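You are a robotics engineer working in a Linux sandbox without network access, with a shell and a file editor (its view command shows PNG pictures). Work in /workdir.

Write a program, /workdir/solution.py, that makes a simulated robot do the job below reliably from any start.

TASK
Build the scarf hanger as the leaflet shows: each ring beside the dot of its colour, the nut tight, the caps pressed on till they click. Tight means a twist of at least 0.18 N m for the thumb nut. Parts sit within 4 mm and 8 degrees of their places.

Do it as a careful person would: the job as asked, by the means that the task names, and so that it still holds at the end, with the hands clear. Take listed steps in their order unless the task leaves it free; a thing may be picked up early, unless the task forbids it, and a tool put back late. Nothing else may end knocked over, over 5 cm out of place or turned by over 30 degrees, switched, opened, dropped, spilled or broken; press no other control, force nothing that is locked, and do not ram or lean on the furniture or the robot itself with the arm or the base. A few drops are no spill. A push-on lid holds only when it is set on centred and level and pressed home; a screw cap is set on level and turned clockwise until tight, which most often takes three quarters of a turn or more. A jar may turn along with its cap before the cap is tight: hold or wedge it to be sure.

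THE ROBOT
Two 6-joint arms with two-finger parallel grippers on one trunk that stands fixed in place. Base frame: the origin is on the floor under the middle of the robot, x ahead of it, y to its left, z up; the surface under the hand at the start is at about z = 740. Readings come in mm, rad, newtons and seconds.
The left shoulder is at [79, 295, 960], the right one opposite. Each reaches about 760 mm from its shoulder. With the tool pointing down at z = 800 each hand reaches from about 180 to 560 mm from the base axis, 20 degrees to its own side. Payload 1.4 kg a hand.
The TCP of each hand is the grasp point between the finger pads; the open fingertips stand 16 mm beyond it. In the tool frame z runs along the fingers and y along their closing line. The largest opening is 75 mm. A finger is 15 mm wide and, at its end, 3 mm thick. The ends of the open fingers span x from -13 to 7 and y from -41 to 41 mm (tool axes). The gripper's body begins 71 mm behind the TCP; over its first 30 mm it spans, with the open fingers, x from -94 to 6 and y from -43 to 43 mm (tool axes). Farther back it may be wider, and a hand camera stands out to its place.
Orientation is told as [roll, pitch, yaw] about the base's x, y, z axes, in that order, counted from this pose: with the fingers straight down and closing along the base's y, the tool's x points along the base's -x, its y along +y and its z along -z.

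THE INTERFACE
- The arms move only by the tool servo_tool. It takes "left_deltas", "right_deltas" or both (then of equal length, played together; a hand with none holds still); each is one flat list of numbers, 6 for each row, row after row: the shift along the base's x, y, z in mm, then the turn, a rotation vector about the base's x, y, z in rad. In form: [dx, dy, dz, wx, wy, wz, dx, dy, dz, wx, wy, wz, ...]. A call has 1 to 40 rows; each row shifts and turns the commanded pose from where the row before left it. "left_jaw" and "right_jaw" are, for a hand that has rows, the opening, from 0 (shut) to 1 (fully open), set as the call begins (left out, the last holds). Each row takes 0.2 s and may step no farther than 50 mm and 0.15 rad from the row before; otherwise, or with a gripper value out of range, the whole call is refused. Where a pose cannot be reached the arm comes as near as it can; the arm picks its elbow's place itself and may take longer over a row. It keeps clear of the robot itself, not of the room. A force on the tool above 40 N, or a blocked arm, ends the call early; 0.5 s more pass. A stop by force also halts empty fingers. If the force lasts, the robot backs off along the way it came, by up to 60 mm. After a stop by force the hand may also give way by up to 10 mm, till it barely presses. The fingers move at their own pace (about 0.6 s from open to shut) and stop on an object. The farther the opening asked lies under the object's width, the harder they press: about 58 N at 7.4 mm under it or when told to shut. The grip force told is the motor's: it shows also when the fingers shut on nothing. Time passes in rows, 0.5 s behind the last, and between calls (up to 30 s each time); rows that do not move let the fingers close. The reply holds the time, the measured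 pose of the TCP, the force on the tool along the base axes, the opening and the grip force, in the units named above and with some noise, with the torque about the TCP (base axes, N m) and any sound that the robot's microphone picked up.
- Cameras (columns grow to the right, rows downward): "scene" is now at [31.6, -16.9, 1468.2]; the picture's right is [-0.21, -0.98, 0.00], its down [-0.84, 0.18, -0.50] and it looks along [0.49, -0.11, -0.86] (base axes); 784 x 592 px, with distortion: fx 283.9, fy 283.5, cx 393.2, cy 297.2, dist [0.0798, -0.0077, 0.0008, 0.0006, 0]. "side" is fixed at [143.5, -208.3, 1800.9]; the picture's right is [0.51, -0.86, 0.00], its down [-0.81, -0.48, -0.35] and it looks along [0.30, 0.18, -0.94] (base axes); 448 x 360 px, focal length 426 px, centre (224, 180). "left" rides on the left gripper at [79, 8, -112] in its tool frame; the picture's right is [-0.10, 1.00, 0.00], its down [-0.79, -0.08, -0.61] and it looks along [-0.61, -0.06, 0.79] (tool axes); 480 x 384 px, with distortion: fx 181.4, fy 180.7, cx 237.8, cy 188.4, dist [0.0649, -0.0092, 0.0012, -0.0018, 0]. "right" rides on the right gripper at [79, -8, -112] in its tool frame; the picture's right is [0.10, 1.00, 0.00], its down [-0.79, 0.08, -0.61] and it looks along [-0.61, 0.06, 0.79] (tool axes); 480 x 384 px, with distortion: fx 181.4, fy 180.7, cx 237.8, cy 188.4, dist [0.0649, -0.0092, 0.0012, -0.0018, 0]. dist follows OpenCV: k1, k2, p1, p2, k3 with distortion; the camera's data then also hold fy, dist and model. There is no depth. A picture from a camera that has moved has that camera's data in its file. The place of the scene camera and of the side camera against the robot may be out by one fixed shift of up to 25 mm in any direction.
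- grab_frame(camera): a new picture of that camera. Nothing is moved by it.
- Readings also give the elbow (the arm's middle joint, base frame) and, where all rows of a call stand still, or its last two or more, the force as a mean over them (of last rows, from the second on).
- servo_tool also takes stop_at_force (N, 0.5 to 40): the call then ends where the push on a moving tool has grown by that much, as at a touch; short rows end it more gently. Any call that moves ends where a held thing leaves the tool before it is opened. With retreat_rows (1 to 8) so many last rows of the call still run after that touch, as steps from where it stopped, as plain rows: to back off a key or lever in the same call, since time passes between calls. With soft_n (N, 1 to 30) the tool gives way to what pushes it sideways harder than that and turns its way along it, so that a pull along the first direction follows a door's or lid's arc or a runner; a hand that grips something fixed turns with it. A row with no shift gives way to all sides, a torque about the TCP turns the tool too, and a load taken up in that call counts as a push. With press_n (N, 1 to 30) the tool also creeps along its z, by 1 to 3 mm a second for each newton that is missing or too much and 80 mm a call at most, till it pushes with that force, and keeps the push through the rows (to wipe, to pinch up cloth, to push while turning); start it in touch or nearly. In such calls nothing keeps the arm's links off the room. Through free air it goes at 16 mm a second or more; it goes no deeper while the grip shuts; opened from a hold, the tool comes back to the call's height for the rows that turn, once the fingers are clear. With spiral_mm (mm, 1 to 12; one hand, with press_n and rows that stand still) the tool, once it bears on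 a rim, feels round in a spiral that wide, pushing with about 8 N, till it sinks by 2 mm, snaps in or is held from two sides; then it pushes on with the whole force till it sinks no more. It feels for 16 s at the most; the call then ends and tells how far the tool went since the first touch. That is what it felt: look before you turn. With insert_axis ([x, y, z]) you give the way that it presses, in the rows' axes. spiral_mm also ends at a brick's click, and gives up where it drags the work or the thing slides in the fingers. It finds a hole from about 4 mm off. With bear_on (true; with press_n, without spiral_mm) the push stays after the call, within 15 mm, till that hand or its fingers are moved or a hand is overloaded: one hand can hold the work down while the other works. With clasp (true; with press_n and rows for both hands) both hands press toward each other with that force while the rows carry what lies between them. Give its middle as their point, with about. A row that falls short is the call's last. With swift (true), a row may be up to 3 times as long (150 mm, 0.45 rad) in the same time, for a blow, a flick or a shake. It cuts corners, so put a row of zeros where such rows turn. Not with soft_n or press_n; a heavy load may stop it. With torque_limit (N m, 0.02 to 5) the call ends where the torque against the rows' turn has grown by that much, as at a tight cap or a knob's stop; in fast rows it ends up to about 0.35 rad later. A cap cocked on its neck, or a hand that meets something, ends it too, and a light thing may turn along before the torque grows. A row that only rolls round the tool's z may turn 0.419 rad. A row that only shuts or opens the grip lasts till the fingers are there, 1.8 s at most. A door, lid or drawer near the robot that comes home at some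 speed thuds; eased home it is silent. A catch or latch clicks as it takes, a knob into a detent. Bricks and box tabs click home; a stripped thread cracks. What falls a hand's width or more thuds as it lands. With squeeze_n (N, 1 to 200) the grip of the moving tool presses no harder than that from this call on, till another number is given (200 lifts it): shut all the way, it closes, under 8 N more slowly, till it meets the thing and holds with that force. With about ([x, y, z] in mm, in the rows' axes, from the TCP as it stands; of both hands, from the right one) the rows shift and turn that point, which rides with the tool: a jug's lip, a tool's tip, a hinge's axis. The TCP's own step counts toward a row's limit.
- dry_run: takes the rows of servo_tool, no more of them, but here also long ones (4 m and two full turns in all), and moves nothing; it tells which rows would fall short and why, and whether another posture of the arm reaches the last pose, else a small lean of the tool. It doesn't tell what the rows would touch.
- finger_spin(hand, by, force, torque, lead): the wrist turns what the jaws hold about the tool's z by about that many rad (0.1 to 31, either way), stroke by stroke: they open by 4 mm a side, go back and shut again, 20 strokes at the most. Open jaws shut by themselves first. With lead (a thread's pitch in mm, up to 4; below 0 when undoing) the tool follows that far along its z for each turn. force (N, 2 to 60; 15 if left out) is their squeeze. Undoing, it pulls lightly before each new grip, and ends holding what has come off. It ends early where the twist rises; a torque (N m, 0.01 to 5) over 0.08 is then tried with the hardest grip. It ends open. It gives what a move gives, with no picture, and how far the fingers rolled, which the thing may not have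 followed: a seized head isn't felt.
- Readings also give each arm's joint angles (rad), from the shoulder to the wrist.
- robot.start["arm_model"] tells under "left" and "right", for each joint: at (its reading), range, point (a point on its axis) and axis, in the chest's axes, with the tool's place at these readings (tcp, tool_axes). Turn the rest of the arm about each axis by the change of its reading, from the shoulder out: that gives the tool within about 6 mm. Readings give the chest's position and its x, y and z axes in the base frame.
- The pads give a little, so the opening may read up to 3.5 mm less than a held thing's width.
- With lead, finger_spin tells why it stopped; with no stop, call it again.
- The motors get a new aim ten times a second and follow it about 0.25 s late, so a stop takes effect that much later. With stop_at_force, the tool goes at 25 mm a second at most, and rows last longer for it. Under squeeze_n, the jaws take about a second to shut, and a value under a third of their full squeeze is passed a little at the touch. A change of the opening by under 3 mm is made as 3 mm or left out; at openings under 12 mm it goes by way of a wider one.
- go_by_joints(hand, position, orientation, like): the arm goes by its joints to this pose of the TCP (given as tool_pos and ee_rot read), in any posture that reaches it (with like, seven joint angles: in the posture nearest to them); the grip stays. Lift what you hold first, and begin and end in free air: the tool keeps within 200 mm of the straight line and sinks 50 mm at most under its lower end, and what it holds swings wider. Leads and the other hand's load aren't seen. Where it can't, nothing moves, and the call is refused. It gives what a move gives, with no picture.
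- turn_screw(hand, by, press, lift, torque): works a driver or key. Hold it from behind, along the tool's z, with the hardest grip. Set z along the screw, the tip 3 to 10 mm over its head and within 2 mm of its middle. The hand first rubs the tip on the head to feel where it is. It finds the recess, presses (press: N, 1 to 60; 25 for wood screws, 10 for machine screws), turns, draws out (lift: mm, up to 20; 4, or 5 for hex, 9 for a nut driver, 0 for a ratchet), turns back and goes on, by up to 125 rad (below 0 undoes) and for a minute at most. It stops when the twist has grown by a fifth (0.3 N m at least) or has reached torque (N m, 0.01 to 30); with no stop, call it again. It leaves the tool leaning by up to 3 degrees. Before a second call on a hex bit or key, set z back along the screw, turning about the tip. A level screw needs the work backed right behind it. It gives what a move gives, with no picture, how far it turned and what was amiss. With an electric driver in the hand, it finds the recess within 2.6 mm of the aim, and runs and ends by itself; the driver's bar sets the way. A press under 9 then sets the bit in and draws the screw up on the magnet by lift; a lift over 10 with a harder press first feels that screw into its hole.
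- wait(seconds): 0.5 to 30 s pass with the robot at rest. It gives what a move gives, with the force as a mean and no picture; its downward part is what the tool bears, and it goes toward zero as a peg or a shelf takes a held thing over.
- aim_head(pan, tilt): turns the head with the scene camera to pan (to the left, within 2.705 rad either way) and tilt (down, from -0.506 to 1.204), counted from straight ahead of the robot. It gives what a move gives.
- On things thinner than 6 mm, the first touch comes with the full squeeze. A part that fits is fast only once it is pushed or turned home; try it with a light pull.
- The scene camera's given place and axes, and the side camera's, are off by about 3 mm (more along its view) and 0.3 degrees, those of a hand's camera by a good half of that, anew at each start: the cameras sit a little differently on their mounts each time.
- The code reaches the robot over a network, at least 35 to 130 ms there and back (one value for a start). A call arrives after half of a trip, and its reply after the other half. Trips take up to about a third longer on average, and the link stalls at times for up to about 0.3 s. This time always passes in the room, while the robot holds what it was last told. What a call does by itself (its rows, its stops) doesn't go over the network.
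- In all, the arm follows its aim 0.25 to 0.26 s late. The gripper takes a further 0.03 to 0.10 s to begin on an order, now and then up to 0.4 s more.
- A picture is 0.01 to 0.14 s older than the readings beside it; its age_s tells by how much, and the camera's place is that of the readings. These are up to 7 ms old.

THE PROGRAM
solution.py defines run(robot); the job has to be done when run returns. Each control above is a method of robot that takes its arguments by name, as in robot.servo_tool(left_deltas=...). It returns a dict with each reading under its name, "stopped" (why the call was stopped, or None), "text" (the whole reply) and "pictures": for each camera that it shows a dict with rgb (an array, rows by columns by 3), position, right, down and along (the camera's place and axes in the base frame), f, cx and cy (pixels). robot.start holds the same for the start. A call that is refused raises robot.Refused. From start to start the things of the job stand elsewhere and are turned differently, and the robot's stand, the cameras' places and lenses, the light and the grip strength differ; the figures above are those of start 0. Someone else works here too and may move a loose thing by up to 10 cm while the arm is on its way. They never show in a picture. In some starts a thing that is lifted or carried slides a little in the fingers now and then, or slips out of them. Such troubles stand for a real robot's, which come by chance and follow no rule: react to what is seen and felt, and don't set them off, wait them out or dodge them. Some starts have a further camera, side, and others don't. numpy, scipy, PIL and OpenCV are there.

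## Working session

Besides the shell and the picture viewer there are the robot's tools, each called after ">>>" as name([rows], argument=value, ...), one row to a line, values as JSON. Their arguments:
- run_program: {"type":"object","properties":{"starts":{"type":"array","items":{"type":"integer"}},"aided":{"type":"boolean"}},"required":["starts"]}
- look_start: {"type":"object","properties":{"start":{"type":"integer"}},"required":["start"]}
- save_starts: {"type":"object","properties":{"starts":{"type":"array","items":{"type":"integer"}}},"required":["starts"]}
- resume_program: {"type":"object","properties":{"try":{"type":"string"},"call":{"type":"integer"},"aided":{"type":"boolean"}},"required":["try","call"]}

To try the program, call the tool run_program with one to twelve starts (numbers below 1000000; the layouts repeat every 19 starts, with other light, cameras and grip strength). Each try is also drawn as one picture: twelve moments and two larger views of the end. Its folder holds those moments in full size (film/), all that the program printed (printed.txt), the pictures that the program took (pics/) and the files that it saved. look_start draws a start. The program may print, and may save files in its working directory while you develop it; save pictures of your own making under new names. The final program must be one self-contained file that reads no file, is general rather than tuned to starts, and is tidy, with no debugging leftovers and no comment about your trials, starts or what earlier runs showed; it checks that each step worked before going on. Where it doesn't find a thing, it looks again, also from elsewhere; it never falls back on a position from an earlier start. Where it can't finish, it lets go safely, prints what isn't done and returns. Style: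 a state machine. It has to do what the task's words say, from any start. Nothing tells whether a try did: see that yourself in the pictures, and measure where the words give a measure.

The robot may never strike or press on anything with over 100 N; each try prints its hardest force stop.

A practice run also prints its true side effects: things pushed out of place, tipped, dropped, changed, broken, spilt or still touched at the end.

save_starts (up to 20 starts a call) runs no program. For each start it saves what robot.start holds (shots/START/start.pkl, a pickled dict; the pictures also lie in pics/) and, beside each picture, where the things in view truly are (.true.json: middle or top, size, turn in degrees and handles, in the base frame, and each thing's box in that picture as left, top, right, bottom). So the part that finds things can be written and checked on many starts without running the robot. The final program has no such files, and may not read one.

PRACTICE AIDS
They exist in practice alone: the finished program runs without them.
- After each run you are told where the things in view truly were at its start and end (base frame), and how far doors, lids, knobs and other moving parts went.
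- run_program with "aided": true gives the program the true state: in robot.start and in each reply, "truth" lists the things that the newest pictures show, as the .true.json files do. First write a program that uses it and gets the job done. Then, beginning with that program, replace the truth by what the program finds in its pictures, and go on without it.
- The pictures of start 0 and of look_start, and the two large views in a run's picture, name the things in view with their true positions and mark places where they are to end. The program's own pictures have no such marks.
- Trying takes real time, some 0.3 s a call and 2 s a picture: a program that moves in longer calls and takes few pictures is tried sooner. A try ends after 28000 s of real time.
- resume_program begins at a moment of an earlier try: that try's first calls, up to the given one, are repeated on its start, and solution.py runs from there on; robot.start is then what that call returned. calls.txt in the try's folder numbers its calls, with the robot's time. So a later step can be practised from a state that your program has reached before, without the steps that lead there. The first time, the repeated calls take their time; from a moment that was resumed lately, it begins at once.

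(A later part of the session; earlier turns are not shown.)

```bash
cd /workdir && cat src/e_bench.py src/f_survey.py
```

```text
# ---------------------------------------------------------------- the bench

TIGHT, ROOMY, WIDE = -8, 8, 34
NO_LOAD = np.zeros((0, 3))
CRUISE_HEIGHT = 48.0


class Obstacles:
    """The heights above the table that the hands and what they hold must stay over."""
    LOW, STEP = np.array([-200.0, -1100.0]), 2.0

    def __init__(self, heights=None):
        self.heights = np.zeros((650, 1100), np.float32) if heights is None else heights.copy()

    def add(self, corners, height, margin):
        corners = (corners[:, None, :2] + disc_points((0, 0), margin + 1, 8)).reshape(-1, 2)
        cells = np.round((corners - self.LOW) / self.STEP).astype(np.int32)[:, ::-1]
        mask = cv2.fillConvexPoly(np.zeros(self.heights.shape, np.uint8), cv2.convexHull(cells), 1)
        np.maximum(self.heights, height, out=self.heights, where=mask > 0)

    def add_thing(self, kind, T, margin=2.5):
        for piece in kind.pieces:
            self.add(carry(T, np.c_[piece, np.zeros(len(piece))]), T[2, 3] - TABLE + kind.height + 1.5, margin)

    def clear(self, points):
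        """Whether all points of each set are in free air."""
        cells = np.round((points[..., :2] - self.LOW) / self.STEP).astype(int)
        heights = self.heights[cells[..., 0].clip(0, 649), cells[..., 1].clip(0, 1099)]
        return (points[..., 2] - TABLE >= heights).all(-1)

    def allow(self, arm, stances, width, load=NO_LOAD, room=0.0):
        """Which stances the arm can take without touching anything; load is in the tool's frame."""
        tools = tool_at(stances)
        joints = arm.calibration.joints_for(tools)
        allowed = (joint_room(joints) > room) & (np.abs(stances[..., 3]) < 3.05)
        joints, hand = joints[allowed], np.vstack([*fingers(width), PALM])
        bare_tools, ends = forward(arm.hand, joints)
        ends = ends + (tools[allowed] - bare_tools)[:, None, :3, 3]
        wrists = pose(turn(2, joints[:, 0]) @ turn(1, joints[:, 1:4].sum(1)), ends[:, 3])
        forearms = (ends[:, 1:2] + 2 * ends[:, 2:3]) / 3 + [[0, -45, 0], [0, 45, 0], [0, 0, -45]]
        points = np.concatenate([carry(tools[allowed], np.vstack([hand, load])), carry(wrists, WRIST), forearms], 1)
        allowed[allowed] = self.clear(points) & (body_room(arm.hand, carry(bare_tools, hand)) > min(100 * room, 9))
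        return allowed


def between(a, b, count):
    return a[..., None, :] + (b - a)[..., None, :] * np.linspace(0, 1, count + 1)[1:, None]


def slide(start, goal, count=12):
    """Poses on the straight way from one pose to another."""
    return nudged(start, np.linspace(0, 1, count)[:, None] * gap(goal, start))


def bar_apart(A, B):
    """About how far the ends of the bar lie apart in two poses."""
    return norm(gap(A, B) * [1, 1, 0, 0, 0, 200], axis=-1)


def effort(a, b):
    return norm((b - a) * [1, 1, 1, 150, 200], axis=-1)


def around(stance, count, chance):
    """Stances near one, and no lower."""
    steps = chance.normal(size=(count, 5)) * (45, 45, 20, 0.25, 0.12)
    steps[:, 2] = np.abs(steps[:, 2])
    return stance + steps


class Part:
    """A part that lies loose."""

    def __init__(self, kind, pose):
        self.kind, self.pose = kind, pose

    @property
    def place(self):
        return carry(self.pose, [self.kind.middle])[0, :2]


class Seat:
    """Where a part belongs, in the bar's frame; how high over that it meets the tip of its pin; and how
    far below that tip it is surely on the pin."""

    def __init__(self, kind, x, y, z, lift):
        self.kind, self.pose, self.lift = kind, flat(x, y, 0, z), lift
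        self.sure_depth = 3.0 if kind in (NUT, CAP) else 0.4 * lift
        self.filled = self.checked = self.done = False


def seats_in_order(colours):
    return ([Seat(HOOK, 0, STUD_Y, 0, STUD_TOP - TAB_FOOT), Seat(DISC, 0, STUD_Y, BAR_TOP, STUD_TOP - BAR_TOP),
             Seat(NUT, 0, STUD_Y, BAR_TOP + DISC_TOP, STUD_TOP - BAR_TOP - DISC_TOP)]
            + [Seat(RINGS[colour], x, PEG_Y, 0, PEG_TOP - TAB_FOOT) for x, colour in zip(PEG_XS, colours)]
            + [Seat(CAP, x, PEG_Y, BAR_TOP, PEG_TOP - BAR_TOP) for x in PEG_XS])


class Bench:
    """Where everything stands, in the frame that the scene camera gives."""

    def __init__(self, bar, colours, low, high, leaflet):
        self.bar, self.low, self.high, self.leaflet = bar, low, high, leaflet
        self.bar_outline, self.seats, self.parts = dotted_bar(colours), seats_in_order(colours), []
        self.fixed = {slack: self.furniture(16 + slack) for slack in (TIGHT, 0, ROOMY, WIDE)}
        x, y = np.meshgrid(np.arange(low[0], high[0], 7), np.arange(low[1], high[1], 7))
        self.bare = np.stack([x.ravel(), y.ravel(), np.full(x.size, TABLE)], -1)

    def furniture(self, margin):
        fixed = Obstacles()
        fixed.add(box_points(self.high[0], 1200, -1200, 1200), 2000, margin)
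        fixed.add(box_points(0, 1200, self.high[1] + 110, 1200), 100, margin)
        fixed.add(box_points(0, 1200, -1200, self.low[1] - 150), 100, margin)
        for rise in np.linspace(0, LEAFLET_HEIGHT, 12):
            back = LEAFLET_HEIGHT * LEAFLET_LEAN + 4 if rise else LEAFLET_DEPTH
            slab = box_points(-LEAFLET_WIDTH / 2, LEAFLET_WIDTH / 2, rise * LEAFLET_LEAN, back)
            fixed.add(carry(self.leaflet, np.c_[slab, np.zeros(4)]), rise + margin + 10, margin)
        return fixed

    def seated(self):
        return [(seat.kind, self.bar @ seat.pose) for seat in self.seats if seat.filled]

    def things(self, without=None):
        return self.seated() + [(part.kind, part.pose) for part in self.parts if part is not without]

    def reserved(self, site):
        """The room that the hanger needs on the table: at its site, and for the bar's way there."""
        zone = Obstacles()
        for seat in self.seats:
            if not seat.filled and not seat.kind.is_round:
                zone.add_thing(seat.kind, site @ seat.pose, 12)
        for x in () if self.seats[2].done else (-185, 185):
            zone.add(carry(site, np.c_[box_points(x - 10, x + 10, -52, 14), np.zeros(4)]), BAR_TOP, 6)
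        for T in slide(self.bar, site) if site is not self.bar else []:
            for kind, seat in [(BAR, np.eye(4))] + [(seat.kind, seat.pose) for seat in self.seats if seat.filled]:
                zone.add_thing(kind, T @ seat, 12)
        return zone

    def obstacles(self, without=None, slack=0):
        """What is in the way, with so much slack beyond the usual margins."""
        obstacles = Obstacles(self.fixed[slack].heights)
        if without is not BAR:
            obstacles.add_thing(BAR, self.bar, 1.0 + slack / 4)
            for x, y, top in [(x, PEG_Y, PEG_TOP) for x in PEG_XS] + [(0, STUD_Y, STUD_TOP)]:
                obstacles.add(carry(self.bar, [[x, y, 0]]), top + 1.5, 3)
        for kind, T in self.things(without):
            obstacles.add_thing(kind, T, 2.5 + slack / 4)
        return obstacles

    def fit_bar(self, view, held=()):
        """The bar's fit in a view, near its known pose and leaving out what parts cover."""
        hidden = view.hidden.copy()
        for kind, T in self.things() + list(held):
            hide_thing(view, kind, T, 2)
        fit = best_fit(view, self.bar_outline, self.bar, np.array([3, 3, 1.5, 0.005, 0.005, 0.015]), 2)
        if fit.share < 0.65:
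            wider = seek_bar(view, self.bar_outline, self.bar, np.array([10, 10, 1, 0.003, 0.003, 0.06]))
            fit = max(fit, wider, key=lambda fit: fit.count)
        note("bar", fit, view)
        view.hidden = hidden
        return fit

    def hide_leaflet(self, view):
        for low, high in zip(np.linspace(-0.5, 0.5, 5), np.linspace(-0.25, 0.5, 4)):
            x, y = np.meshgrid(np.linspace(low, high, 4) * LEAFLET_WIDTH, np.linspace(0, LEAFLET_HEIGHT, 8))
            view.hide(carry(self.leaflet @ LEAFLET_UPRIGHT, np.c_[x.ravel(), y.ravel(), np.zeros(x.size)]))

    def prepared(self, view):
        self.hide_leaflet(view)
        view.balance(self.bare)
        return view

    def overhang(self, points):
        """How far each set of points reaches beyond the table's edges."""
        return np.maximum(self.low - points[..., :2], points[..., :2] - self.high).max((-1, -2))

    def refuge(self, arm, load):
        """The nearest stance in which a hand has room to spare."""
        here = at_height(arm.stance, max(arm.stance[2], CRUISE_HEIGHT))
        stances = around(here, 3000, np.random.default_rng(0))
        stances = stances[self.obstacles(slack=ROOMY).allow(arm, stances, arm.width, load, room=0.1)]
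        return stances[effort(stances, here).argmin()] if len(stances) else here

    def route(self, arm, obstacles, goal, width, load):
        """Stances that lead to the goal: up, across and down. A load stays over the table."""
        here = arm.stance
        ends = np.array([here, goal])
        if effort(here, goal) > 40:
            lifted = at_height(ends, np.maximum(ends[:, 2], CRUISE_HEIGHT))
            ends = np.where(obstacles.allow(arm, lifted, width, load, room=-0.03)[:, None], lifted, ends)
        first, last = ends

        def passable(starts, stops):
            ways = [between(a, b, int(effort(a, b) / 12) + 2)[:-1] for a, b in zip(starts, stops)]
            stances = np.vstack(ways)
            free = obstacles.allow(arm, stances, width, load, room=-0.03)
            if len(load):
                free &= stances[:, 0] > min(self.low[0] + 15, first[0] - 1, last[0] - 1)
            return np.logical_and.reduceat(free, np.cumsum([0] + [len(way) for way in ways[:-1]]))

        def detour(count, headroom):
            """The corners of the shortest way through a net of about so many free stances."""
            low, high = ends.min(0) - (180, 80, 0, 0.4, 0.2), ends.max(0) + (20, 80, headroom, 0.4, 0.2)
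            low[2], high[0] = max(low[2], CRUISE_HEIGHT), max(high[0], 380)
            chance = np.random.default_rng(count)
            drawn = [low + (high - low) * chance.random((4 * count, 5))] + [around(end, count, chance) for end in ends]
            vias = np.vstack([ends] + [some[obstacles.allow(arm, some, width, load, room=0.05)][:len(some) // 5]
                                       for some in drawn])
            apart = effort(vias[:, None], vias)
            linked = apart.argsort().argsort() <= 12
            linked[:2, ::1 + count // 300] = True
            a, b = np.nonzero(np.triu(linked | linked.T, 1))
            net = np.zeros(apart.shape)
            net[a, b] = (apart[a, b] + 25) * passable(vias[a], vias[b])
            onward, corners = dijkstra(net, directed=False, indices=1, return_predecessors=True)[1], [0]
            while onward[corners[-1]] >= 0:
                corners.append(onward[corners[-1]])
            return list(vias[corners[1:]])

        corners = [last] if passable([first], [last])[0] else []
        for count, headroom in ((150, 40), (450, 120), (1200, 60)):
            corners = corners or detour(count, headroom)
        if corners:
            corners = [here, first, first, *corners, last, goal]
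            return np.vstack([between(a, b, int(effort(a, b) / 20) + 1) for a, b in itertools.pairwise(corners)])


# ---------------------------------------------------------------- the survey

def find_bar(view, low, high):
    """The bar's fit in a picture from afar."""
    spread = np.array([10, 10, 10, 0.003, 0.003, 0.04])
    fits = [seek_bar(view, BAR.outline, T, spread) for _, T in TopView(view, low, high, BAR_TOP).matches(BAR, 10)]
    best = max(fits, key=lambda fit: fit.count, default=None)
    if best is None or best.count < 90:
        raise Trouble("the bar is not in sight")
    return best


def sightings(view, top, kind, count):
    """Up to so many parts of a kind that lie in a top view, the surest first."""
    found = []
    for score, T in top.matches(kind, count + 2):
        fit = Fit(view, kind.outline, T, lying_spread(kind, 4), (2.5, 1.5, 1.5))
        note("cand", kind.name, float(score), fit)
        if score > (0.7 if kind is CAP else 0.38):
            found.append((score + fit.share / 2, Part(kind, levelled(fit.pose))))
    return [part for _, part in sorted(found, key=lambda pair: -pair[0])][:count]


def hide_hanger(bench, view):
    for kind, T in [(BAR, bench.bar)] + bench.seated():
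        hide_thing(view, kind, T)


def table_view(bench, view, low=-np.inf, high=np.inf):
    """A top view of the table between low and high, without the hanger."""
    hide_hanger(bench, view)
    return TopView(view, np.maximum(low, bench.low - (10, 70)), np.minimum(high, bench.high + (0, 70)))


def check_rings(bench, view):
    """Reopens the seat of any ring without a cap that a view of the whole table no longer shows there."""
    for seat, cap in zip(bench.seats[3:8], bench.seats[8:]):
        if seat.done and not cap.filled:
            T = bench.bar @ seat.pose
            top = TopView(view, T[:2, 3] - 90, T[:2, 3] + 90)
            note("ringcheck", float(top.score(seat.kind, T)))
            if top.shows(Part(seat.kind, T).place, RING_OUT) and top.score(seat.kind, T) < 0.12:
                seat.filled = seat.checked = seat.done = False


def find_parts(bench, view):
    """Renews the list of loose parts from a view of the whole table. What it hides stays as it was known."""
    top, wanted, parts = table_view(bench, view), [seat.kind for seat in bench.seats if not seat.filled], []
    for kind in dict.fromkeys(wanted):
        found = sightings(view, top, kind, wanted.count(kind))
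        found += [part for part in bench.parts if part.kind is kind and not top.shows(part.place)
                  and all(norm(part.place - other.place) > 12 for other in found)]
        parts += found[:wanted.count(kind)]
    bench.parts = parts


def sight_part(bench, view, part):
    """A loose part's fit in a hand's view, at or near its known pose; None if the view does not show it."""
    kind, reach = part.kind, 25 if part.kind is CAP else 110
    top = table_view(bench, view, part.place - reach, part.place + reach)
    fits = [best_fit(view, kind.outline, T, lying_spread(kind, 4, 3), 4)
            for T in [part.pose] + [T for _, T in top.matches(kind, 3)]]
    merits = [top.score(kind, grounded(fit.pose, view.pose[:3, 3])) + 0.1 * (fit is fits[0])
              + 1.5 * fit.count / max(fit.seen.sum(), fits[0].seen.sum(), 1) for fit in fits]
    note("cand", kind.name, np.array(merits), *fits)
    return fits[np.argmax(merits)] if max(merits) > 1 else None


def sight_perched(bench, view, kind, place, reach):
    """The fit of a part that lies on the hanger, maybe aslant, near a place; None if the view shows none."""
    for T in (T for seated, T in bench.seated() if seated is kind):
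        hide_thing(view, kind, T)
    top = TopView(view, place - reach, place + reach, BAR_TOP + 7)
    spread = lying_spread(kind, 3, 1.5, 0.02) if kind.is_round else lying_spread(kind, 4, 4, 0.12)
    fits = [best_fit(view, kind.outline, raised(T, BAR_TOP), spread, 4) for score, T in top.matches(kind, 3) if score > 0.2]
    note("perched", *fits, view, [round(float(score), 2) for score, T in top.matches(kind, 3)])
    fits = [fit for fit in fits if fit.count > 0.4 * len(kind.outline) and is_perched(bench, Part(kind, fit.pose))]
    return max(fits, key=lambda fit: fit.score, default=None)


def sight_missing(bench, view, kind):
    """Up to one part of a kind that a hand's view shows, on the table or else on the hanger."""
    place = view.pose[:2, 3]
    fit = sight_perched(bench, view, kind, place, 220)
    found = sightings(view, table_view(bench, view, place - 260, place + 260), kind, 1)
    return found if found or fit is None else [Part(kind, fit.pose)]


def outlooks(bench, arm, low, high, marks, slack, attempt):
    """Free stances between low and high, and which of the marks the hand's camera shows well from each."""
    stances = np.random.default_rng(attempt).uniform(low, high, (5000, 5))
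    stances = stances[bench.obstacles(slack=slack).allow(arm, stances, WIDE_OPEN, room=0.15)][:400]
    shown = []
    for tool in tool_at(stances):
        view = arm.masked(arm.lens, tool, WIDE_OPEN)
        bench.hide_leaflet(view)
        shown.append(view.shows(view.project(marks), 25) & (norm(marks - view.pose[:3, 3], axis=1) < 300))
    return stances, np.array(shown)


def calibration_stances(bench, arm, attempt):
    """Stances as unlike as can be that show much of the bar, the one farthest from the leaflet first.
    Each is within reach by what is known of the arm when its turn comes."""
    x, y = bench.bar[:2, 3]
    stances, shown = outlooks(bench, arm, (x - 220, y - 280, 55, -2.6, -0.1), (x + 120, y + 280, 120, 2.6, 0.45),
                              carry(bench.bar, BAR.outline[:, [0, 1, 5]]), WIDE, attempt)
    stances = stances[shown.sum(1) >= min(120, np.quantile(shown.sum(1), 0.8))]
    joints = arm.calibration.joints_for(tool_at(stances)) * [2, 2, 2, 1.5, 2, 0.7]
    chosen = [int(np.argmin(stances[:, 0]))]
    while len(chosen) < 7:
        chosen.append(int(norm(joints[:, None] - joints[chosen], axis=-1).min(1).argmax()))
    stance, obstacles = stances[chosen[0]], bench.obstacles(slack=ROOMY)
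    while chosen:
        stance = stances[chosen.pop(int(effort(stances[chosen], stance).argmin()))]
        yield stances[np.argmin(effort(stances, stance) + 999 * ~obstacles.allow(arm, stances, WIDE_OPEN, room=0.12))]
```

```bash
cd /workdir && cat src/d_arm.py; python3 final.py; diff -r bak/src_033 src | grep -c '^[<>]'
```

```text
# ---------------------------------------------------------------- the arms

FIRM_PUSH = 30.0


class Calibration:
    """What lies between an arm's readings and its true pose: joint offsets, a shift of the base,
    sag under its own weight, and the seat of the camera on the hand."""
    SPREAD = np.r_[[0.012] * 3, [0.04] * 3, [20.0, 20.0, 8.0], [0.004, 0.004, 0.006], [2.0] * 3, [0.004] * 3]
    SAG = np.array([0.005, 0.002, 0.004])

    def __init__(self, hand, mount):
        self.hand, self.mount = hand, mount
        self.values = np.zeros(len(self.SPREAD))
        self.sightings, self.done = [], False

    def true_tool(self, reading):
        joints = inverse(self.hand, reading)
        reached, ends = forward(self.hand, joints)
        out = norm(ends[..., :2] - ARM_BASE[self.hand][:2], axis=-1)
        levers = (out[..., 3:].mean(-1, keepdims=True) - out[..., :3]) / [300, 200, 50]
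        joints = joints + self.values[:6]
        joints[..., 1:4] += (self.values[9:12] + self.SAG) * levers
        T = forward(self.hand, joints)[0]
        T[..., :3, 3] += self.values[6:9] + (reading - reached)[..., :3, 3]
        return T

    def reading_for(self, tool):
        reading = tool
        for _ in range(6):
            reading = nudged(reading, gap(tool, self.true_tool(reading)))
        return reading

    def joints_for(self, tools):
        """About the joint readings at which the tool truly has these poses."""
        return inverse(self.hand, tools - pose(np.zeros((3, 3)), self.values[6:9])) - self.values[:6]

    def camera(self):
        """The camera's pose in the tool's frame."""
        return self.mount @ nudged(np.eye(4), self.values[12:])

    def add(self, reading, view, fit, bar):
        """Learns from a view of the bar, whose pose is known, and of the wide open fingers."""
        weak = np.diag([1e-4] * 3 + [1.0] * 3 + [Fit.SWELL ** -2])
        doubt = inv(fit.information + weak)[:6, :6] + np.diag([0.3] * 3 + [0.0015] * 3) ** 2
        tool = self.true_tool(reading)
        points = carry(tool, np.vstack([FINGER_EDGE, FINGER_EDGE * MIRROR]))
        normals = np.vstack([FINGER_EDGE_NORMALS, FINGER_EDGE_NORMALS * MIRROR]) @ tool[:3, :3].T
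        reach = 2.5 if len(self.sightings) > 1 else 6
        _, offsets, strength, slopes = find_edges(view, points, normals, np.tile(DARKER, (len(points), 1)), reach)
        clear = strength > 0.1
        finger_slopes = slopes @ view.pose[:3, :3] * clear[:, None]
        finger_places = (finger_slopes * carry(inv(view.pose), points)).sum(1) + offsets * clear
        self.sightings.append((reading, inv(view.pose) @ fit.pose, bar, np.linalg.cholesky(inv(doubt)).T,
                               finger_slopes, finger_places))
        misses = self.solve()
        note("calib", misses, fit.count, fit.share)
        if misses.max() > 12:
            del self.sightings[misses.argmax()]
            self.values = np.zeros(len(self.SPREAD))
            if self.sightings:
                self.solve()

    def solve(self):
        """Fits the values to all sightings, and tells how badly each agrees."""
        readings, seen, bars, weights, finger_slopes, finger_places = map(np.array, zip(*self.sightings))

        def bar_misses():
            return np.einsum("nij,nj->ni", weights, gap(self.true_tool(readings) @ self.camera() @ seen, bars))

        def misses(scaled):
            self.values = scaled * self.SPREAD
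            edge = carry(inv(self.camera()), np.vstack([FINGER_EDGE, FINGER_EDGE * MIRROR]))
            finger_misses = ((finger_slopes * edge).sum(-1) - finger_places).ravel() / 0.5
            return np.r_[bar_misses().ravel(), finger_misses / (1 + finger_misses ** 2) ** 0.3, scaled]

        misses(least_squares(misses, self.values / self.SPREAD, max_nfev=30).x)
        return norm(bar_misses(), axis=1)


class Arm:
    """One arm, moved by true poses."""
    ROW, GRAIN = np.array([40.0, 0.14]), np.array([0.1] * 3 + [0.001] * 3)
    RUN_UP = np.array([0.012, 0, 0, 0, 0.014, 0.014])

    def __init__(self, robot, hand):
        self.robot, self.hand, self.peer, self.clicks = robot, hand, None, 0
        self.read(robot.start)
        self.command = self.reading
        self.lens = View(robot.start["pictures"][hand])
        self.calibration = Calibration(hand, inv(self.reading) @ self.lens.pose)

    def read(self, reply):
        self.reply = reply
        turned = Rotation.from_euler("xyz", reply[self.hand + "_ee_rot"]).as_matrix()
        self.reading = pose(turned @ TOOL_DOWN, reply[self.hand + "_tool_pos"])
        self.width = reply[self.hand + "_grip_width"]
        self.clicks += bool(re.search("heard.*(click|snap)", reply["text"]))

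    @property
    def tool(self):
        return self.calibration.true_tool(self.reading)

    @property
    def stance(self):
        return stance_of(self.tool)

    @property
    def push(self):
        """How hard the tool bears down."""
        return self.reply.get(self.hand + "_mean force", self.reply[self.hand + "_ft_force"])[2]

    @property
    def twist(self):
        """How hard the tool turns clockwise, seen from above."""
        return self.reply[self.hand + "_torque"][2]

    def servo(self, commands=(), rest=1, width=None, pace=1.0, **options):
        """Runs through the commanded poses and rests for some rows. Tells why it was stopped, if it was."""
        rows = []
        for command in commands:
            command = forward(self.hand, inverse(self.hand, command, LEAST_BEND))[0]
            step = gap(command, self.command)
            for left in range(int(np.max([norm(step[:3]), norm(step[3:])] / (pace * self.ROW))) + 1, 0, -1):
                rows.append(np.round(gap(command, self.command) / left / self.GRAIN) * self.GRAIN)
                self.command = nudged(self.command, rows[-1])
        rows += [np.zeros(6)] * rest
        if width is not None:
            options[self.hand + "_jaw"] = float(np.clip(width / WIDE_OPEN, 0, 1))
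        for first in range(0, len(rows), 40):
            options[self.hand + "_deltas"] = np.ravel(rows[first:first + 40]).tolist()
            reply = self.robot.servo_tool(**options)
            self.read(reply)
            self.peer.read(reply)
            if reply["stopped"]:
                self.peer.command = self.peer.reading
            if reply["stopped"] or "out of reach" in reply["text"]:
                self.command = self.reading
                break
        return self.reply["stopped"]

    def move(self, tools, **options):
        """Goes through free air. The joints that gravity does not load have play, so they always arrive
        from the same side."""
        *way, goal = self.calibration.reading_for(np.array(tools))
        run_up = forward(self.hand, inverse(self.hand, goal) + self.RUN_UP)[0]
        if self.servo(way + [run_up] * 3 + [goal], **options):
            raise Trouble(f"the {self.hand} arm was stopped: {self.reply['stopped']}")
        lag = gap(self.command, self.reading)
        note("  lag", lag[:3], np.degrees(lag[3:]))
        if norm(lag[:3]) > 8 or norm(lag[3:]) > 0.035:
            self.command = self.reading

    def shift(self, step, **options):
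        """Moves on by a small true step from where the tool is."""
        goal = self.calibration.reading_for(nudged(self.tool, step))
        return self.servo([nudged(self.command, gap(goal, self.reading))], **options)

    def rise(self, height, pace=0.25, **options):
        return self.shift([0, 0, height, 0, 0, 0], pace=pace, **options)

    def approach(self, tool, heights):
        """Sinks toward a pose by stages, making up at each for what friction has held back."""
        self.move([raised(tool, heights[0])])
        for height in heights[1:]:
            self.shift(gap(raised(tool, height), self.tool) * [0.9, 0.9, 1, 0.5, 0.5, 0.5], pace=0.12)
        if norm(gap(tool, self.tool)[:2]) > 5:
            raise Trouble(f"the {self.hand} hand does not get to its place")

    def touch_down(self, expected):
        """Sinks until something holds the tool up, about so far below. Tells the tool's height there."""
        self.rise(-expected - 3, pace=0.08, rest=2)
        for _ in range(7):
            before = self.tool[2, 3]
            self.rise(-2, rest=2)
            note("  touch", self.stance[2], self.push)
            if before - self.tool[2, 3] < 0.7:
                return self.tool[2, 3]
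        raise Trouble(f"the {self.hand} hand met nothing below it")

    def press_home(self):
        """Bears down ever harder until there is a click. Tells whether there was one."""
        clicks = self.clicks
        for _ in range(14):
            stopped = self.rise(-5, pace=0.08, rest=2)
            note("  press", self.stance[2], self.push, self.reading[2, 3] - self.command[2, 3])
            if self.clicks > clicks or stopped or self.push > FIRM_PUSH:
                break
        return self.clicks > clicks

    def rise_to(self, z):
        """Comes up to a height from touching down, when the command lies some way below."""
        for _ in range(6):
            if z - self.tool[2, 3] < 0.6:
                break
            self.withdraw(max(z - self.tool[2, 3], 1.5))

    def withdraw(self, height):
        """Rises so far, however hard it has been pressing."""
        self.rise(height + max(self.reading[2, 3] - self.command[2, 3] - 2, 0))

    def turn_about(self, place, angles, **options):
        """Turns the commanded pose to and fro about the vertical through a place."""
        axis, tool = flat(*place[:2]), self.calibration.true_tool(self.command)
        yaws = np.concatenate([sweep(first, last) for first, last in itertools.pairwise([0, *angles])])
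        return self.servo(self.calibration.reading_for(axis @ flat(0, 0, yaws, 0) @ inv(axis) @ tool), **options)

    def rub(self, shift, radius):
        """Slides sideways by a shift, then round in a spiral of a radius and back, bearing down a little more."""
        spiral = np.linspace(0, radius, 29)[1:, None] * turn(2, np.linspace(0, 6 * np.pi, 28))[:, :2, 0]
        way = np.r_[np.linspace((0, 0), shift, 6)[1:], shift + spiral, np.linspace(shift + spiral[-1], shift, 4)[1:]]
        steps = np.c_[way, np.linspace(0, -1.5, len(way)), np.zeros((len(way), 3))]
        return self.servo(nudged(self.command, steps), rest=2)

    def masked(self, view, tool, width):
        """The view as if taken from a tool pose, with the hand itself hidden."""
        view.pose = tool @ self.calibration.camera()
        view.hidden[:] = 0
        for finger in fingers(width):
            view.hide(carry(tool, finger + (0, 0, 2)), margin=3)
        view.hide(carry(tool, BODY), margin=8)
        return view

    def look(self):
        return self.masked(View(self.robot.grab_frame(camera=self.hand)["pictures"][self.hand]), self.tool, self.width)
long 1170 fits = [best_fit(view, kind.outline, raised(T, BAR_TOP), spread, 4) fo
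long 1832 fit = sight_perched(self.bench, view, part.kind, part.place, 70) if pe
unused explore
unused calibrate
unused pick
unused inspect
unused tighten
unused recover
unused finish
attrs never read set()
2117 lines
100
```

```bash
cd /workdir && ls runs/036_start76 | head -30; sed -n 140,260p runs/036_start76/printed.txt | cut -c1-190
```

```text
calls.pkl
calls.txt
film
film.png
o001_bar.jpg
o002_survey.jpg
o003_bar.jpg
o004_bar.jpg
o005_bar.jpg
o006_bar.jpg
o007_bar.jpg
o008_bar.jpg
o009_bar.jpg
o010_bar.jpg
o011_bar.jpg
o012_bar.jpg
o013_bar.jpg
o014_bar.jpg
o015_bar.jpg
o016_bar.jpg
o017_bar.jpg
o018_bar.jpg
o019_bar.jpg
o020_bar.jpg
o021_bar.jpg
o022_bar.jpg
o023_survey.jpg
o024_pick.jpg
o025_grip.jpg
o026_bar.jpg
HOP thumb nut right [ 0.    0.   -0.31 28.  ] 0.00 [350.84  30.16] [ 428.4  -103.58] True 1.00
== 212 PICK 458s real 385
pick thumb nut n63/0.75 p[348.88  32.58 743.15] r[ 0.02 -0.05 -0.  ] sw-0.12 [-1.95  2.42  3.15]
low [-1.59 -1.44] 3.43 1.63
shut 4.67 26.70
grip n39/0.60 p[323.26 137.09 741.72] r[ 0.01 -0.05 18.01] sw0.07 [0.81 0.07 0.08] 26.70
== 227 MOUNT 483s real 397
DROPPED thumb nut [-155.37  -28.74    0.  ] [([341.0, 56.0, 746.0], 180)]
EXC 
Trying to put the part on its pin: dropped.
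== 231 RECOVER 489s real 402
== 231 SURVEY 489s real 402
survey n193/0.71 p[ 411.   -103.62  739.68] r[  0.26   0.09 -89.95] sw-0.09 ['th', 'pi', 'or', 'gr', 'bl', 'pu', 'ca', 'ca', 'ca', 'ca', 'ca']
== 233 PLAN 498s real 407
HOP thumb nut right [ 0.    0.    1.57 28.  ] 0.00 [342.38  48.07] [ 428.44 -103.56] True 1.00
== 233 PICK 498s real 407
pick thumb nut n63/0.61 p[343.1   49.61 739.02] r[0.03 0.03 0.  ] sw-0.07 [ 0.72  1.54 -0.98]
low [ 0.37 -0.4 ] 1.75 1.90
shut 4.94 25.10
grip n24/0.39 p[  49.21 -344.37  741.87] r[ -0.     0.01 -89.96] sw-0.16 [ 0.74  0.02 -0.02] 25.10
== 247 MOUNT 522s real 419
grip n27/0.44 p[ -60.01 -433.47  780.5 ] r[  0.24   0.32 -89.96] sw-0.34 [-0.01 -0.15 -0.01] 25.10
slid [ 0.   -0.08  0.  ] [-0.01 -0.07 -0.  ]
sight [-3.41  1.29 20.44] [ 0.2   0.29 -0.  ]
grip n20/0.32 p[ -62.13 -433.45  777.2 ] r[  0.22   0.31 -89.96] sw-0.31 [-0.08  0.02 -0.01] 25.10
slid [ 0.04 -0.07  0.01] [-0.01 -0.1  -0.  ]
sight [-2.56  1.62 17.38] [ 0.22  0.29 -0.  ]
grip n28/0.45 p[ -60.98 -436.22  774.44] r[  0.18   0.44 -89.96] sw-0.31 [ 0.05 -0.05 -0.02] 25.10
slid [ 0.02 -0.09  0.02] [-0.01 -0.15 -0.  ]
sight [-0.76 -0.52 14.37] [ 0.17  0.42 -0.  ]
grip n26/0.42 p[ -60.17 -437.19  774.15] r[  0.3    0.34 -89.96] sw-0.31 [-0.05 -0.16 -0.01] 25.10
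slid [ 0.04 -0.17  0.02] [-0.03 -0.18 -0.  ]
sight [ 0.44  0.24 14.16] [ 0.3  0.3 -0. ]
grip n25/0.40 p[ -59.19 -437.83  770.04] r[  0.4    0.27 -89.96] sw-0.32 [ 0.03  0.1  -0.01] 25.10
slid [ 0.03 -0.12  0.03] [-0.02 -0.25 -0.  ]
sight [ 0.78  0.07 10.33] [ 0.36  0.23 -0.  ]
SUNK 0 0.27 [0.78 0.07] 2.80 [0. 0.]
grip n32/0.52 p[ -57.39 -439.88  769.98] r[  0.39  -0.   -89.96] sw-0.36 [ 0.07 -0.08 -0.01] 25.10
slid [-0.01 -0.16  0.04] [-0.03 -0.22 -0.  ]
sight [ 2.93 -1.53 10.28] [ 0.41 -0.05  0.  ]
RUBBED 0.32 [ 2.93 -1.53] 1.98
DEPTH 0.32 [ 2.93 -1.53] 1.98
lifted 0.41
grip n30/0.48 p[ -62.26 -437.31  773.94] r[ -0.13   0.78 -89.96] sw-0.38 [ 0.01  0.12 -0.01] 25.10
slid [-0.01 -0.1   0.04] [-0.02 -0.22 -0.  ]
sight [ 0.82 -3.   13.87] [-0.05  0.79  0.  ]
grip n27/0.44 p[ -61.5  -437.05  774.04] r[ -0.08   0.75 -89.96] sw-0.34 [ 0.01 -0.06 -0.02] 25.10
slid [-0.02 -0.13  0.05] [-0.03 -0.22 -0.  ]
sight [ 0.81 -2.94 14.04] [-0.    0.74  0.  ]
grip n29/0.47 p[ -60.25 -435.58  774.62] r[ -0.28   0.75 -89.96] sw-0.31 [ 0.01 -0.01 -0.01] 25.10
slid [-0.02 -0.13  0.05] [-0.04 -0.11 -0.  ]
sight [-0.11 -0.55 14.33] [-0.1   0.76  0.  ]
grip n29/0.47 p[ -60.05 -435.46  774.54] r[ -0.27   0.63 -89.96] sw-0.37 [-0.    0.11 -0.01] 25.10
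slid [-0.02 -0.08  0.06] [-0.03 -0.07 -0.  ]
sight [-0.14 -0.6  14.62] [-0.16  0.65  0.  ]
grip n30/0.48 p[ -57.71 -437.84  770.01] r[  0.32   0.11 -89.96] sw-0.32 [ 0.01 -0.04 -0.02] 25.10
slid [-0.02 -0.1   0.07] [-0.03 -0.1  -0.  ]
sight [ 2.37  1.96 10.28] [ 0.3   0.08 -0.  ]
SUNK 1 0.32 [2.37 1.96] 1.17 [-0.55 -0.05]
grip n23/0.37 p[ -53.49 -438.51  770.11] r[  0.43  -0.05 -89.96] sw-0.30 [-0.02 -0.08 -0.01] 25.10
slid [-0.01 -0.14  0.07] [-0.03 -0.16 -0.  ]
sight [ 2.23  2.41 10.36] [ 0.36 -0.09  0.  ]
RUBBED 0.24 [2.23 2.41] 1.10
DEPTH 0.24 [2.23 2.41] 1.10
lifted 0.37
grip n30/0.48 p[ -57.33 -436.07  774.65] r[ -0.3    0.41 -89.96] sw-0.21 [-0.06 -0.01 -0.01] 25.10
slid [ 0.02 -0.14  0.08] [-0.04 -0.02 -0.  ]
sight [-0.13  0.86 14.48] [-0.11  0.42  0.  ]
grip n31/0.50 p[ -58.75 -434.99  774.27] r[ -0.05   0.41 -89.96] sw-0.34 [ 0.07  0.05 -0.01] 25.10
slid [-0.01 -0.12  0.08] [-0.04 -0.08 -0.  ]
sight [-1.76 -0.41 14.37] [-0.06  0.42  0.  ]
grip n31/0.50 p[ -59.3  -434.24  773.35] r[ -0.16   0.53 -89.96] sw-0.37 [ 0.06  0.01 -0.01] 25.10
slid [-0.04 -0.12  0.09] [-0.04 -0.1  -0.  ]
sight [-2.28 -0.76 13.44] [-0.13  0.54  0.  ]
grip n31/0.50 p[ -60.04 -434.36  773.48] r[  0.05   0.42 -89.95] sw-0.33 [-0.   -0.01 -0.01] 25.10
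slid [-0.04 -0.12  0.1 ] [-0.05 -0.16 -0.01]
sight [-2.76 -1.11 13.73] [0.03 0.41 0.  ]
grip n28/0.45 p[ -59.32 -435.38  770.07] r[  0.33  -0.04 -89.95] sw-0.33 [ 0.04  0.   -0.01] 25.10
slid [-0.06 -0.12  0.1 ] [-0.05 -0.15 -0.01]
sight [-1.03  0.23 10.22] [ 0.34 -0.08  0.  ]
SUNK 2 0.38 [-1.03  0.23] 1.80 [-2.2  -1.42]
grip n29/0.47 p[ -56.42 -435.83  770.08] r[  0.1    0.14 -89.95] sw-0.34 [ 0.03  0.02 -0.01] 25.10
slid [-0.07 -0.11  0.11] [-0.05 -0.21 -0.01]
sight [-0.55 -0.52 10.34] [ 0.05  0.14 -0.  ]
RUBBED 0.26 [-0.55 -0.52] 1.22
DEPTH 0.26 [-0.55 -0.52] 1.22
lifted 0.51
grip n34/0.55 p[ -60.6  -433.54  774.29] r[ -0.61   0.67 -89.96] sw-0.28 [-0.02 -0.08 -0.01] 25.10
slid [-0.06 -0.15  0.11] [-0.06 -0.14 -0.01]
sight [-3.14 -2.43 14.12] [-0.47  0.71  0.  ]
grip n26/0.42 p[ -59.31 -434.61  775.31] r[ -0.39   0.54 -89.95] sw-0.35 [ 0.04  0.09 -0.01] 25.10
slid [-0.08 -0.11  0.12] [-0.05 -0.1  -0.01]
sight [-1.97 -1.64 15.4 ] [-0.3   0.57  0.  ]
grip n29/0.47 p[ -59.39 -436.18  774.95] r[ -0.14   0.25 -89.95] sw-0.28 [-0.05  0.04 -0.01] 25.10
slid [-0.06 -0.09  0.12] [-0.05 -0.08 -0.01]
sight [-0.62 -0.6  15.18] [-0.09  0.26  0.  ]
grip n29/0.47 p[ -59.83 -435.08  773.23] r[ -0.19   0.36 -89.95] sw-0.29 [ 0.04  0.04 -0.01] 25.10
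slid [-0.08 -0.07  0.13] [-0.05 -0.09 -0.01]
sight [-1.64 -1.04 13.11] [-0.17  0.38  0.  ]
grip n29/0.47 p[ -60.07 -436.5   769.92] r[  0.39  -0.05 -89.96] sw-0.31 [-0.    0.02 -0.01] 25.10
slid [-0.08 -0.06  0.14] [-0.05 -0.2  -0.01]
sight [-0.16 -0.33 10.3 ] [ 0.27 -0.07  0.  ]
SUNK 3 0.30 [-0.16 -0.33] 1.89 [-1.48 -1.58]
grip n30/0.48 p[ -58.98 -435.4   762.46] r[  0.32   0.3  -89.96] sw-0.29 [ 0.06  0.02 -0.02] 25.10
slid [-0.11 -0.05  0.14] [-0.05 -0.24 -0.01]
sight [-0.27 -2.72  2.2 ] [ 0.31  0.26 -0.  ]
RUBBED 8.40 [-0.27 -2.72] -1.20
DEPTH 8.40 [-0.27 -2.72] -1.20
== 311 INSPECT 579s real 490
SEATED thumb nut n55/0.53 p[ 426.88 -101.97  756.43] r[  0.13   0.63 -89.59] sw0.03 [ 0.49 -0.22 -3.47  0.    0.01 -0.  ]
== 312 SURVEY 579s real 491
survey n186/0.69 p[ 410.33 -103.37  740.06] r[  0.27   0.19 -89.86] sw-0.10 ['pi', 'or', 'gr', 'bl', 'pu', 'ca', 'ca', 'ca', 'ca', 'ca']
== 314 PLAN 588s real 496
== 314 TIGHTEN 588s real 496
low [ 0.22 -0.2 ] 2.36 -0.49
take [-0.48 -1.85 -2.8 ] [-0.35  1.85  2.01] 25.40
stroke [ 426.07 -103.5    23.9     0.41   -0.01] 0.01 0.00 [391.8   81.06   2.37  -1.57   0.69]
take [0.31 3.11 3.29] [ 0.44 -0.16 -0.52] 27.20
stroke [ 427.68 -102.92   24.94    0.41   -0.  ] -0.01 0.00 [391.99  80.96   2.56  -1.57   0.69]
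take [0.36 1.92 2.81] [-0.05  0.84 -0.3 ] 25.40
stroke [ 427.18 -102.69   25.11    0.41   -0.  ] -0.01 0.00 [392.2   80.83   2.75  -1.57   0.7 ]
```

```bash
cd /workdir && cat off.py devtail.py; for s in 84 86 77 83 92; do echo "#### $s"; grep -n -A22 DROPPED runs/036_start$s/printed.txt | grep -v '^[0-9]*-  ' | cut -c1-230 | tail -24; done
```

```text
"""python3 off.py RUN_DIR CALL STATE [nstates]: replay from a checkpoint with current sources"""
import sys,glob,os
for f in sorted(glob.glob('/workdir/src/*.py'))+['/workdir/devtail.py']: exec(compile(open(f).read(),f,'exec'))
def resume(d,n,state=None):
    d=os.path.abspath(d);first=min(int(os.path.basename(f)[1:-4]) for f in glob.glob(d+'/s[0-9]*.pkl'));first=first if first>10 else 0
    b=load_state(Replay(d+'/calls.pkl',n-first),d+'/s%d.pkl'%n)
    if state: b.state=State[state]
    return b
def checkpoint(b): print('==',b.state.name)
if __name__=='__main__':
    b=resume(sys.argv[1],int(sys.argv[2]),sys.argv[3]);os.system('rm -rf /workdir/tmp/rp');os.makedirs('/workdir/tmp/rp');os.chdir('/workdir/tmp/rp')
    try:
        for _ in range(int(sys.argv[4])): checkpoint(b);b.state=getattr(b,b.state.name.lower())()
    except (EOFError,Trouble) as e: print('END',e)


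# ======== DEV
import pickle, time, base64, zlib, traceback
np.set_printoptions(precision=2, suppress=True, linewidth=190)
_N=[0];QUIET={'  touch','cand','  lag','bar','  stage','ringcheck'}
def checkpoint(b):
    if b.bench: save_state(b)
    print('==',getattr(b.robot,'n',0)+getattr(b.robot,'base',0),b.state.name,'%.0fs'%b.arms[0].reply['time'],'real %.0f'%(time.time()-_T0))
_T0=time.time()
def overlay(view, fits, tag, k=2):
    im=cv2.resize(np.clip(view.rgb[...,::-1]*110,0,255).astype(np.uint8),None,fx=k,fy=k,interpolation=cv2.INTER_CUBIC)
    im[cv2.resize(view.hidden,None,fx=k,fy=k,interpolation=cv2.INTER_NEAREST)>0,0]+=20
    for f in fits:
        P,_=silhouette(f._outline,f.pose,view.pose[:3,3])
        for u,a,s in zip(view.project(P),f.agree,f.seen):
            if s: cv2.circle(im,tuple(np.round((u+.5)*k-.5).astype(int).tolist()),0,(0,255,0) if a else (0,0,255),-1)
    _N[0]+=1;cv2.imwrite('o%03d_%s.jpg'%(_N[0],tag.replace(' ','_')),im,[1,92,cv2.IMWRITE_JPEG_SAMPLING_FACTOR,cv2.IMWRITE_JPEG_SAMPLING_FACTOR_444])
_fi=Fit.__init__
def _fi2(self,view,outline,*a,**k):
    self._outline=outline;_fi(self,view,outline,*a,**k)
Fit.__init__=_fi2
def fs(f): return 'n%d/%.2f p%s r%s sw%.2f'%(f.count,f.share,f.pose[:3,3],np.degrees(Rotation.from_matrix(f.pose[:3,:3]).as_euler('xyz')),f.swell)
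def note(tag,*a):
    fits=[x for x in a if isinstance(x,Fit)];views=[x for x in a if isinstance(x,View)]
    if tag not in QUIET: print(tag,*[fs(x) if isinstance(x,Fit) else ('%.2f'%x if isinstance(x,float) else x) for x in a if not isinstance(x,View)])
    if views and tag!='cand': overlay(views[0],fits,tag)

KINDS={k.name:k for k in [HOOK,DISC,NUT,CAP,BAR,*RINGS.values()]}
class _P(pickle.Pickler):
    def persistent_id(s,o):
        if isinstance(o,Kind): return o.name
        if isinstance(o,State): return '@s'+o.name
        if o is s.robot: return '@robot'
        if isinstance(o,type) and o.__module__==__name__: return '@c'+o.__name__
        if isinstance(o,type(note)) and o.__module__==__name__: return '@c'+o.__name__
    def reducer_override(s,o):
        if type(o).__module__==__name__ and not isinstance(o,type): return _new,(type(o),),o.__dict__
        return NotImplemented
def _new(c): return object.__new__(c)
class _U(pickle.Unpickler):
    def persistent_load(s,i): return s.robot if i=='@robot' else State[i[2:]] if i[:2]=='@s' else globals()[i[2:]] if i[:2]=='@c' else KINDS[i]
def save_state(b,name=None):
    n=getattr(b.robot,'n',0)+getattr(b.robot,'base',0)
    with open(name or 's%d.pkl'%n,'wb') as f:
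        p=_P(f);p.robot=b.robot;fx=b.bench.fixed;b.bench.fixed=None;p.dump((n,{k:v for k,v in b.__dict__.items() if not callable(v)}));b.bench.fixed=fx

def load_state(robot,name):
    u=_U(open(name,'rb'));u.robot=robot;n,d=u.load();robot.base=n;b=_new(Builder);b.__dict__.update(d)
    b.bench.fixed={m:b.bench.furniture(16+m) for m in (-8,0,8,34)};return b
def tr(a,name):
    return [(t['centre'],t.get('yaw')) for t in a.reply.get('truth',[]) if t['name']==name]
LIMIT=[1800,4200]
class Recorder:
    def __init__(s,robot):
        s.robot=robot;s.start=robot.start;s.Refused=robot.Refused;s.base=0;s.t0=time.time();s.f=open('calls.pkl','wb');pickle.dump(dict(robot.start),s.f);s.n=0
    def __getattr__(s,name):
        def call(**k):
            if s.n>LIMIT[0] or time.time()-s.t0>LIMIT[1]: print('WATCHDOG');raise SystemExit
            r=getattr(s.robot,name)(**k);s.n+=1;pickle.dump((name,k,dict(r)),s.f);s.f.flush()
            for l in r['text'].split('\n'):
                if not l.startswith(('time','left_','right_','left j','right j','chest','head pan','taken','truth')): print('  TEXT',s.n+s.base,l[:160])
            return r
        return call
class Replay:
    class Refused(Exception): pass
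    def __init__(s,path,skip=0):
        s.f=open(path,'rb');s.start=pickle.load(s.f);s.n=0;s.base=0
        for _ in range(skip): pickle.load(s.f)
    def __getattr__(s,name):
        def call(**k):
            n,kk,r=pickle.load(s.f);s.n+=1
            if n!=name: raise EOFError('diverged at %d %s %s'%(s.n,n,name))
            return r
        return call
#### 84
105:DROPPED clamp disc [16.81 -9.54  0.  ] [([421.0, 23.0, 755.0], 0)]
106-EXC 
107-Trying to put the part on its pin: dropped.
108-== 172 RECOVER 371s real 299
109-== 172 SURVEY 371s real 299
110-survey n181/0.67 p[428.55   2.94 738.99] r[-0.14  0.06 93.08] sw-0.04 ['th', 'pi', 'or', 'gr', 'bl', 'pu', 'ca', 'ca', 'ca', 'ca', 'ca']
111-== 174 PLAN 379s real 305
112-== 174 SEARCH 379s real 305
113-perched n47/0.73 p[437.95  21.8  748.15] r[0.11 1.38 0.  ] sw0.15 n16/0.25 p[416.94  20.81 751.26] r[0.19 0.18 0.  ] sw0.15 [0.64, 0.21, 0.2]
114-search [411.27  19.2   60.15   0.04   0.02] 1
115-== 178 PLAN 398s real 316
116-EXC 
117-Trying to choose the next step: no hand can bring the clamp disc to its place.
118-== 178 RECOVER 398s real 328
119-== 178 SURVEY 398s real 328
120-survey n162/0.68 p[428.48   2.82 739.07] r[-0.15 -0.01 93.11] sw-0.06 ['cl', 'th', 'pi', 'or', 'gr', 'bl', 'pu', 'ca', 'ca', 'ca', 'ca', 'ca']
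121-== 179 PLAN 398s real 334
122-EXC 
123-Trying to choose the next step: no hand can bring the clamp disc to its place.
124-== 179 RECOVER 398s real 352
125-== 179 SURVEY 398s real 352
126-survey n171/0.71 p[428.34   3.03 739.34] r[-0.17 -0.   93.08] sw-0.07 ['cl', 'th', 'pi', 'or', 'gr', 'bl', 'pu', 'ca', 'ca', 'ca', 'ca', 'ca']
127-== 180 PLAN 398s real 357
#### 86
83:DROPPED clamp disc [-141.19   16.59    0.  ] [([326.0, 112.0, 752.0], 28)]
84-EXC 
85-Trying to put the part on its pin: dropped.
86-== 136 RECOVER 287s real 234
87-== 136 SURVEY 287s real 234
88-survey n211/0.78 p[313.06 -18.49 740.67] r[  0.14  -0.03 -89.83] sw-0.09 ['cl', 'th', 'pi', 'or', 'gr', 'bl', 'pu', 'ca', 'ca', 'ca', 'ca', 'ca']
89-== 138 PLAN 295s real 239
90-EXC 
91-Trying to choose the next step: no hand can bring the clamp disc to its place.
92-== 138 RECOVER 295s real 249
93-== 138 SURVEY 295s real 249
94-survey n212/0.80 p[313.15 -18.54 740.43] r[  0.14  -0.07 -89.85] sw-0.08 ['cl', 'th', 'pi', 'or', 'gr', 'bl', 'pu', 'ca', 'ca', 'ca', 'ca', 'ca']
95-== 139 PLAN 295s real 254
96-EXC 
97-Trying to choose the next step: no hand can bring the clamp disc to its place.
98-== 139 RECOVER 295s real 263
99-== 139 SURVEY 295s real 263
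100-survey n216/0.82 p[313.09 -18.53 740.6 ] r[  0.16  -0.04 -89.83] sw-0.09 ['cl', 'th', 'pi', 'or', 'gr', 'bl', 'pu', 'ca', 'ca', 'ca', 'ca', 'ca']
101-== 140 PLAN 295s real 268
102-EXC 
103-Trying to choose the next step: no hand can bring the clamp disc to its place.
104-== 140 RECOVER 295s real 277
105-== 140 SURVEY 295s real 277
#### 77
166:DROPPED clamp disc [-186.87   -8.7     0.  ] [([371.0, 177.0, 755.0], 0)]
167-EXC 
168-Trying to put the part on its pin: dropped.
169-== 225 RECOVER 435s real 390
170-== 225 SURVEY 435s real 390
171-survey n165/0.61 p[365.45  -7.18 739.32] r[  0.25   0.09 -91.6 ] sw-0.16 ['cl', 'th', 'pi', 'or', 'gr', 'bl', 'pu', 'ca', 'ca', 'ca', 'ca', 'ca']
172-== 227 PLAN 443s real 395
173-HOP clamp disc right [ 0.    0.   -1.15 36.  ] 24.00 [ 536.32 -257.95] [445.77 -99.71] False 2.55
174-== 227 PICK 443s real 396
175-pick clamp disc n30/0.47 p[ 539.  -254.7  736.4] r[0.02 0.03 0.  ] sw-0.03 [ 2.68  3.25 -3.6 ]
176-low [-2.96 -1.36] 1.68 -0.87
177-shut 2.71 16.70
178-EXC 
179-Trying to take a part: the fingers did not close on the clamp disc.
180-== 240 RECOVER 466s real 407
181-== 242 SURVEY 469s real 409
182-survey n147/0.54 p[366.01  -7.58 737.94] r[  0.1    0.15 -91.58] sw-0.08 ['cl', 'th', 'pi', 'or', 'gr', 'bl', 'pu', 'ca', 'ca', 'ca', 'ca', 'ca']
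183-== 244 PLAN 476s real 414
184-HOP clamp disc right [ 0.    0.   -0.94 36.  ] 24.00 [ 531.59 -258.8 ] [278.7  123.31] False 2.79
185-== 244 PICK 476s real 414
186-pick clamp disc n29/0.45 p[ 534.41 -253.7   738.91] r[0.02 0.01 0.  ] sw-0.01 [ 2.82  5.1  -1.09]
187-low [-2.26 -1.03] 1.48 -0.57
188-shut 2.20 16.70
#### 83
--
370:DROPPED green ring [-24.11   1.79   0.  ] [([382.0, 47.0, 772.0], 25)]
371-EXC 
372-Trying to put the part on its pin: dropped.
373-== 504 RECOVER 1042s real 822
374-== 504 SURVEY 1042s real 822
375-survey n144/0.67 p[375.9   27.15 738.31] r[  0.25  -0.23 -99.6 ] sw-0.06 ['bl', 'pu', 'ca', 'ca', 'ca', 'ca', 'ca']
376-== 506 PLAN 1050s real 827
377-== 506 SEARCH 1050s real 827
378-perched n42/0.38 p[416.52  49.77 757.19] r[  3.56  -1.2  -91.16] sw0.14 n39/0.33 p[409.71  33.91 748.01] r[   3.9     3.78 -108.09] sw0.08 n35/0.36 p[371.75  96.41 749.57] r[-5.57 -6.48 -0.25] sw0.24 [0.79, 0.6, 0.58]
379-search [343.04  26.84  60.15   0.04   0.02] 0
380-perched []
381-search [492.23 248.83  81.71  -0.59   0.57] 0
382-perched []
383-search [ 407.06 -241.02   76.21    1.99    0.09] 0
384-perched []
385-search [ 508.06 -298.76   65.37   -0.52    0.49] 0
386-perched []
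387-search [341.87 361.82  61.08  -0.87   0.53] 0
388-perched n26/0.36 p[422.53  52.13 753.75] r[ -7.9   -5.78 -87.44] sw-0.23 n20/0.31 p[348.32  17.63 751.27] r[ -5.7   -4.71 145.87] sw-0.13 n13/0.39 p[404.7   83.07 750.57] r[ -2.32  -3.15 -45.18] sw-0.10 [0.45, 0.42, 0.41]
389-search [363.87 -78.98  75.04  -1.05   0.23] 0
390-perched [0.02, 0.02]
391-search [ 400.21 -406.57   73.14    1.31    0.03] 0
392-perched []
#### 92
--
290:DROPPED orange ring [-16.71   9.55   0.  ] [([419.0, -40.0, 773.0], 27)]
291-EXC 
292-Trying to put the part on its pin: dropped.
293-== 462 RECOVER 1009s real 760
294-== 462 SURVEY 1009s real 760
295-survey n178/0.73 p[419.56 -64.54 739.75] r[  0.18  -0.04 -91.06] sw-0.10 ['gr', 'bl', 'pu', 'ca', 'ca', 'ca', 'ca', 'ca']
296-== 465 PLAN 1020s real 766
297-== 465 SEARCH 1020s real 766
298-perched n50/0.40 p[458.03 -40.63 762.58] r[  4.35  -5.11 -90.84] sw0.07 n33/0.38 p[429.92 -80.01 754.  ] r[  -1.61    3.37 -160.57] sw-0.02 n36/0.29 p[485.65 -40.24 745.57] r[ 16.39   3.87 -76.61] sw0.07 [0.32, 0.3, 0.3]
299-search [402.3  -32.52  60.15   0.04   0.02] 0
300-perched n28/0.22 p[ 421.35 -251.31  750.63] r[  -7.63    5.14 -171.87] sw-0.03 [0.23, 0.18, 0.16]
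301-search [ 528.64 -294.1    99.67    1.33    0.37] 0
302-perched [0.15, 0.14, 0.13]
303-search [543.53 263.09  62.86   1.15   0.22] 0
304-perched [0.19, 0.19, 0.19]
305-search [443.94 147.78  74.17  -1.8    0.1 ] 0
306-perched []
307-search [ 420.79 -443.94   62.59    1.18    0.06] 0
308-perched n53/0.42 p[457.86 -43.17 762.68] r[  4.62   1.05 -95.59] sw-0.09 n37/0.29 p[395.54 -21.45 749.64] r[ 8.86  0.53 46.57] sw-0.08 n34/0.27 p[473.33 -46.35 756.8 ] r[  9.36  -6.4  -90.04] sw0.12 [0.31, 0.31, 0.28]
309-search [433.37 -66.7   76.63  -0.55   0.32] 1
310-== 485 PLAN 1111s real 808
311-HOP orange ring left [-25.02 -36.8   -4.97   6.  ] 0.00 [457.86 -43.17] [472.72   8.37] False 1.11
312-== 485 PICK 1111s real 809
```

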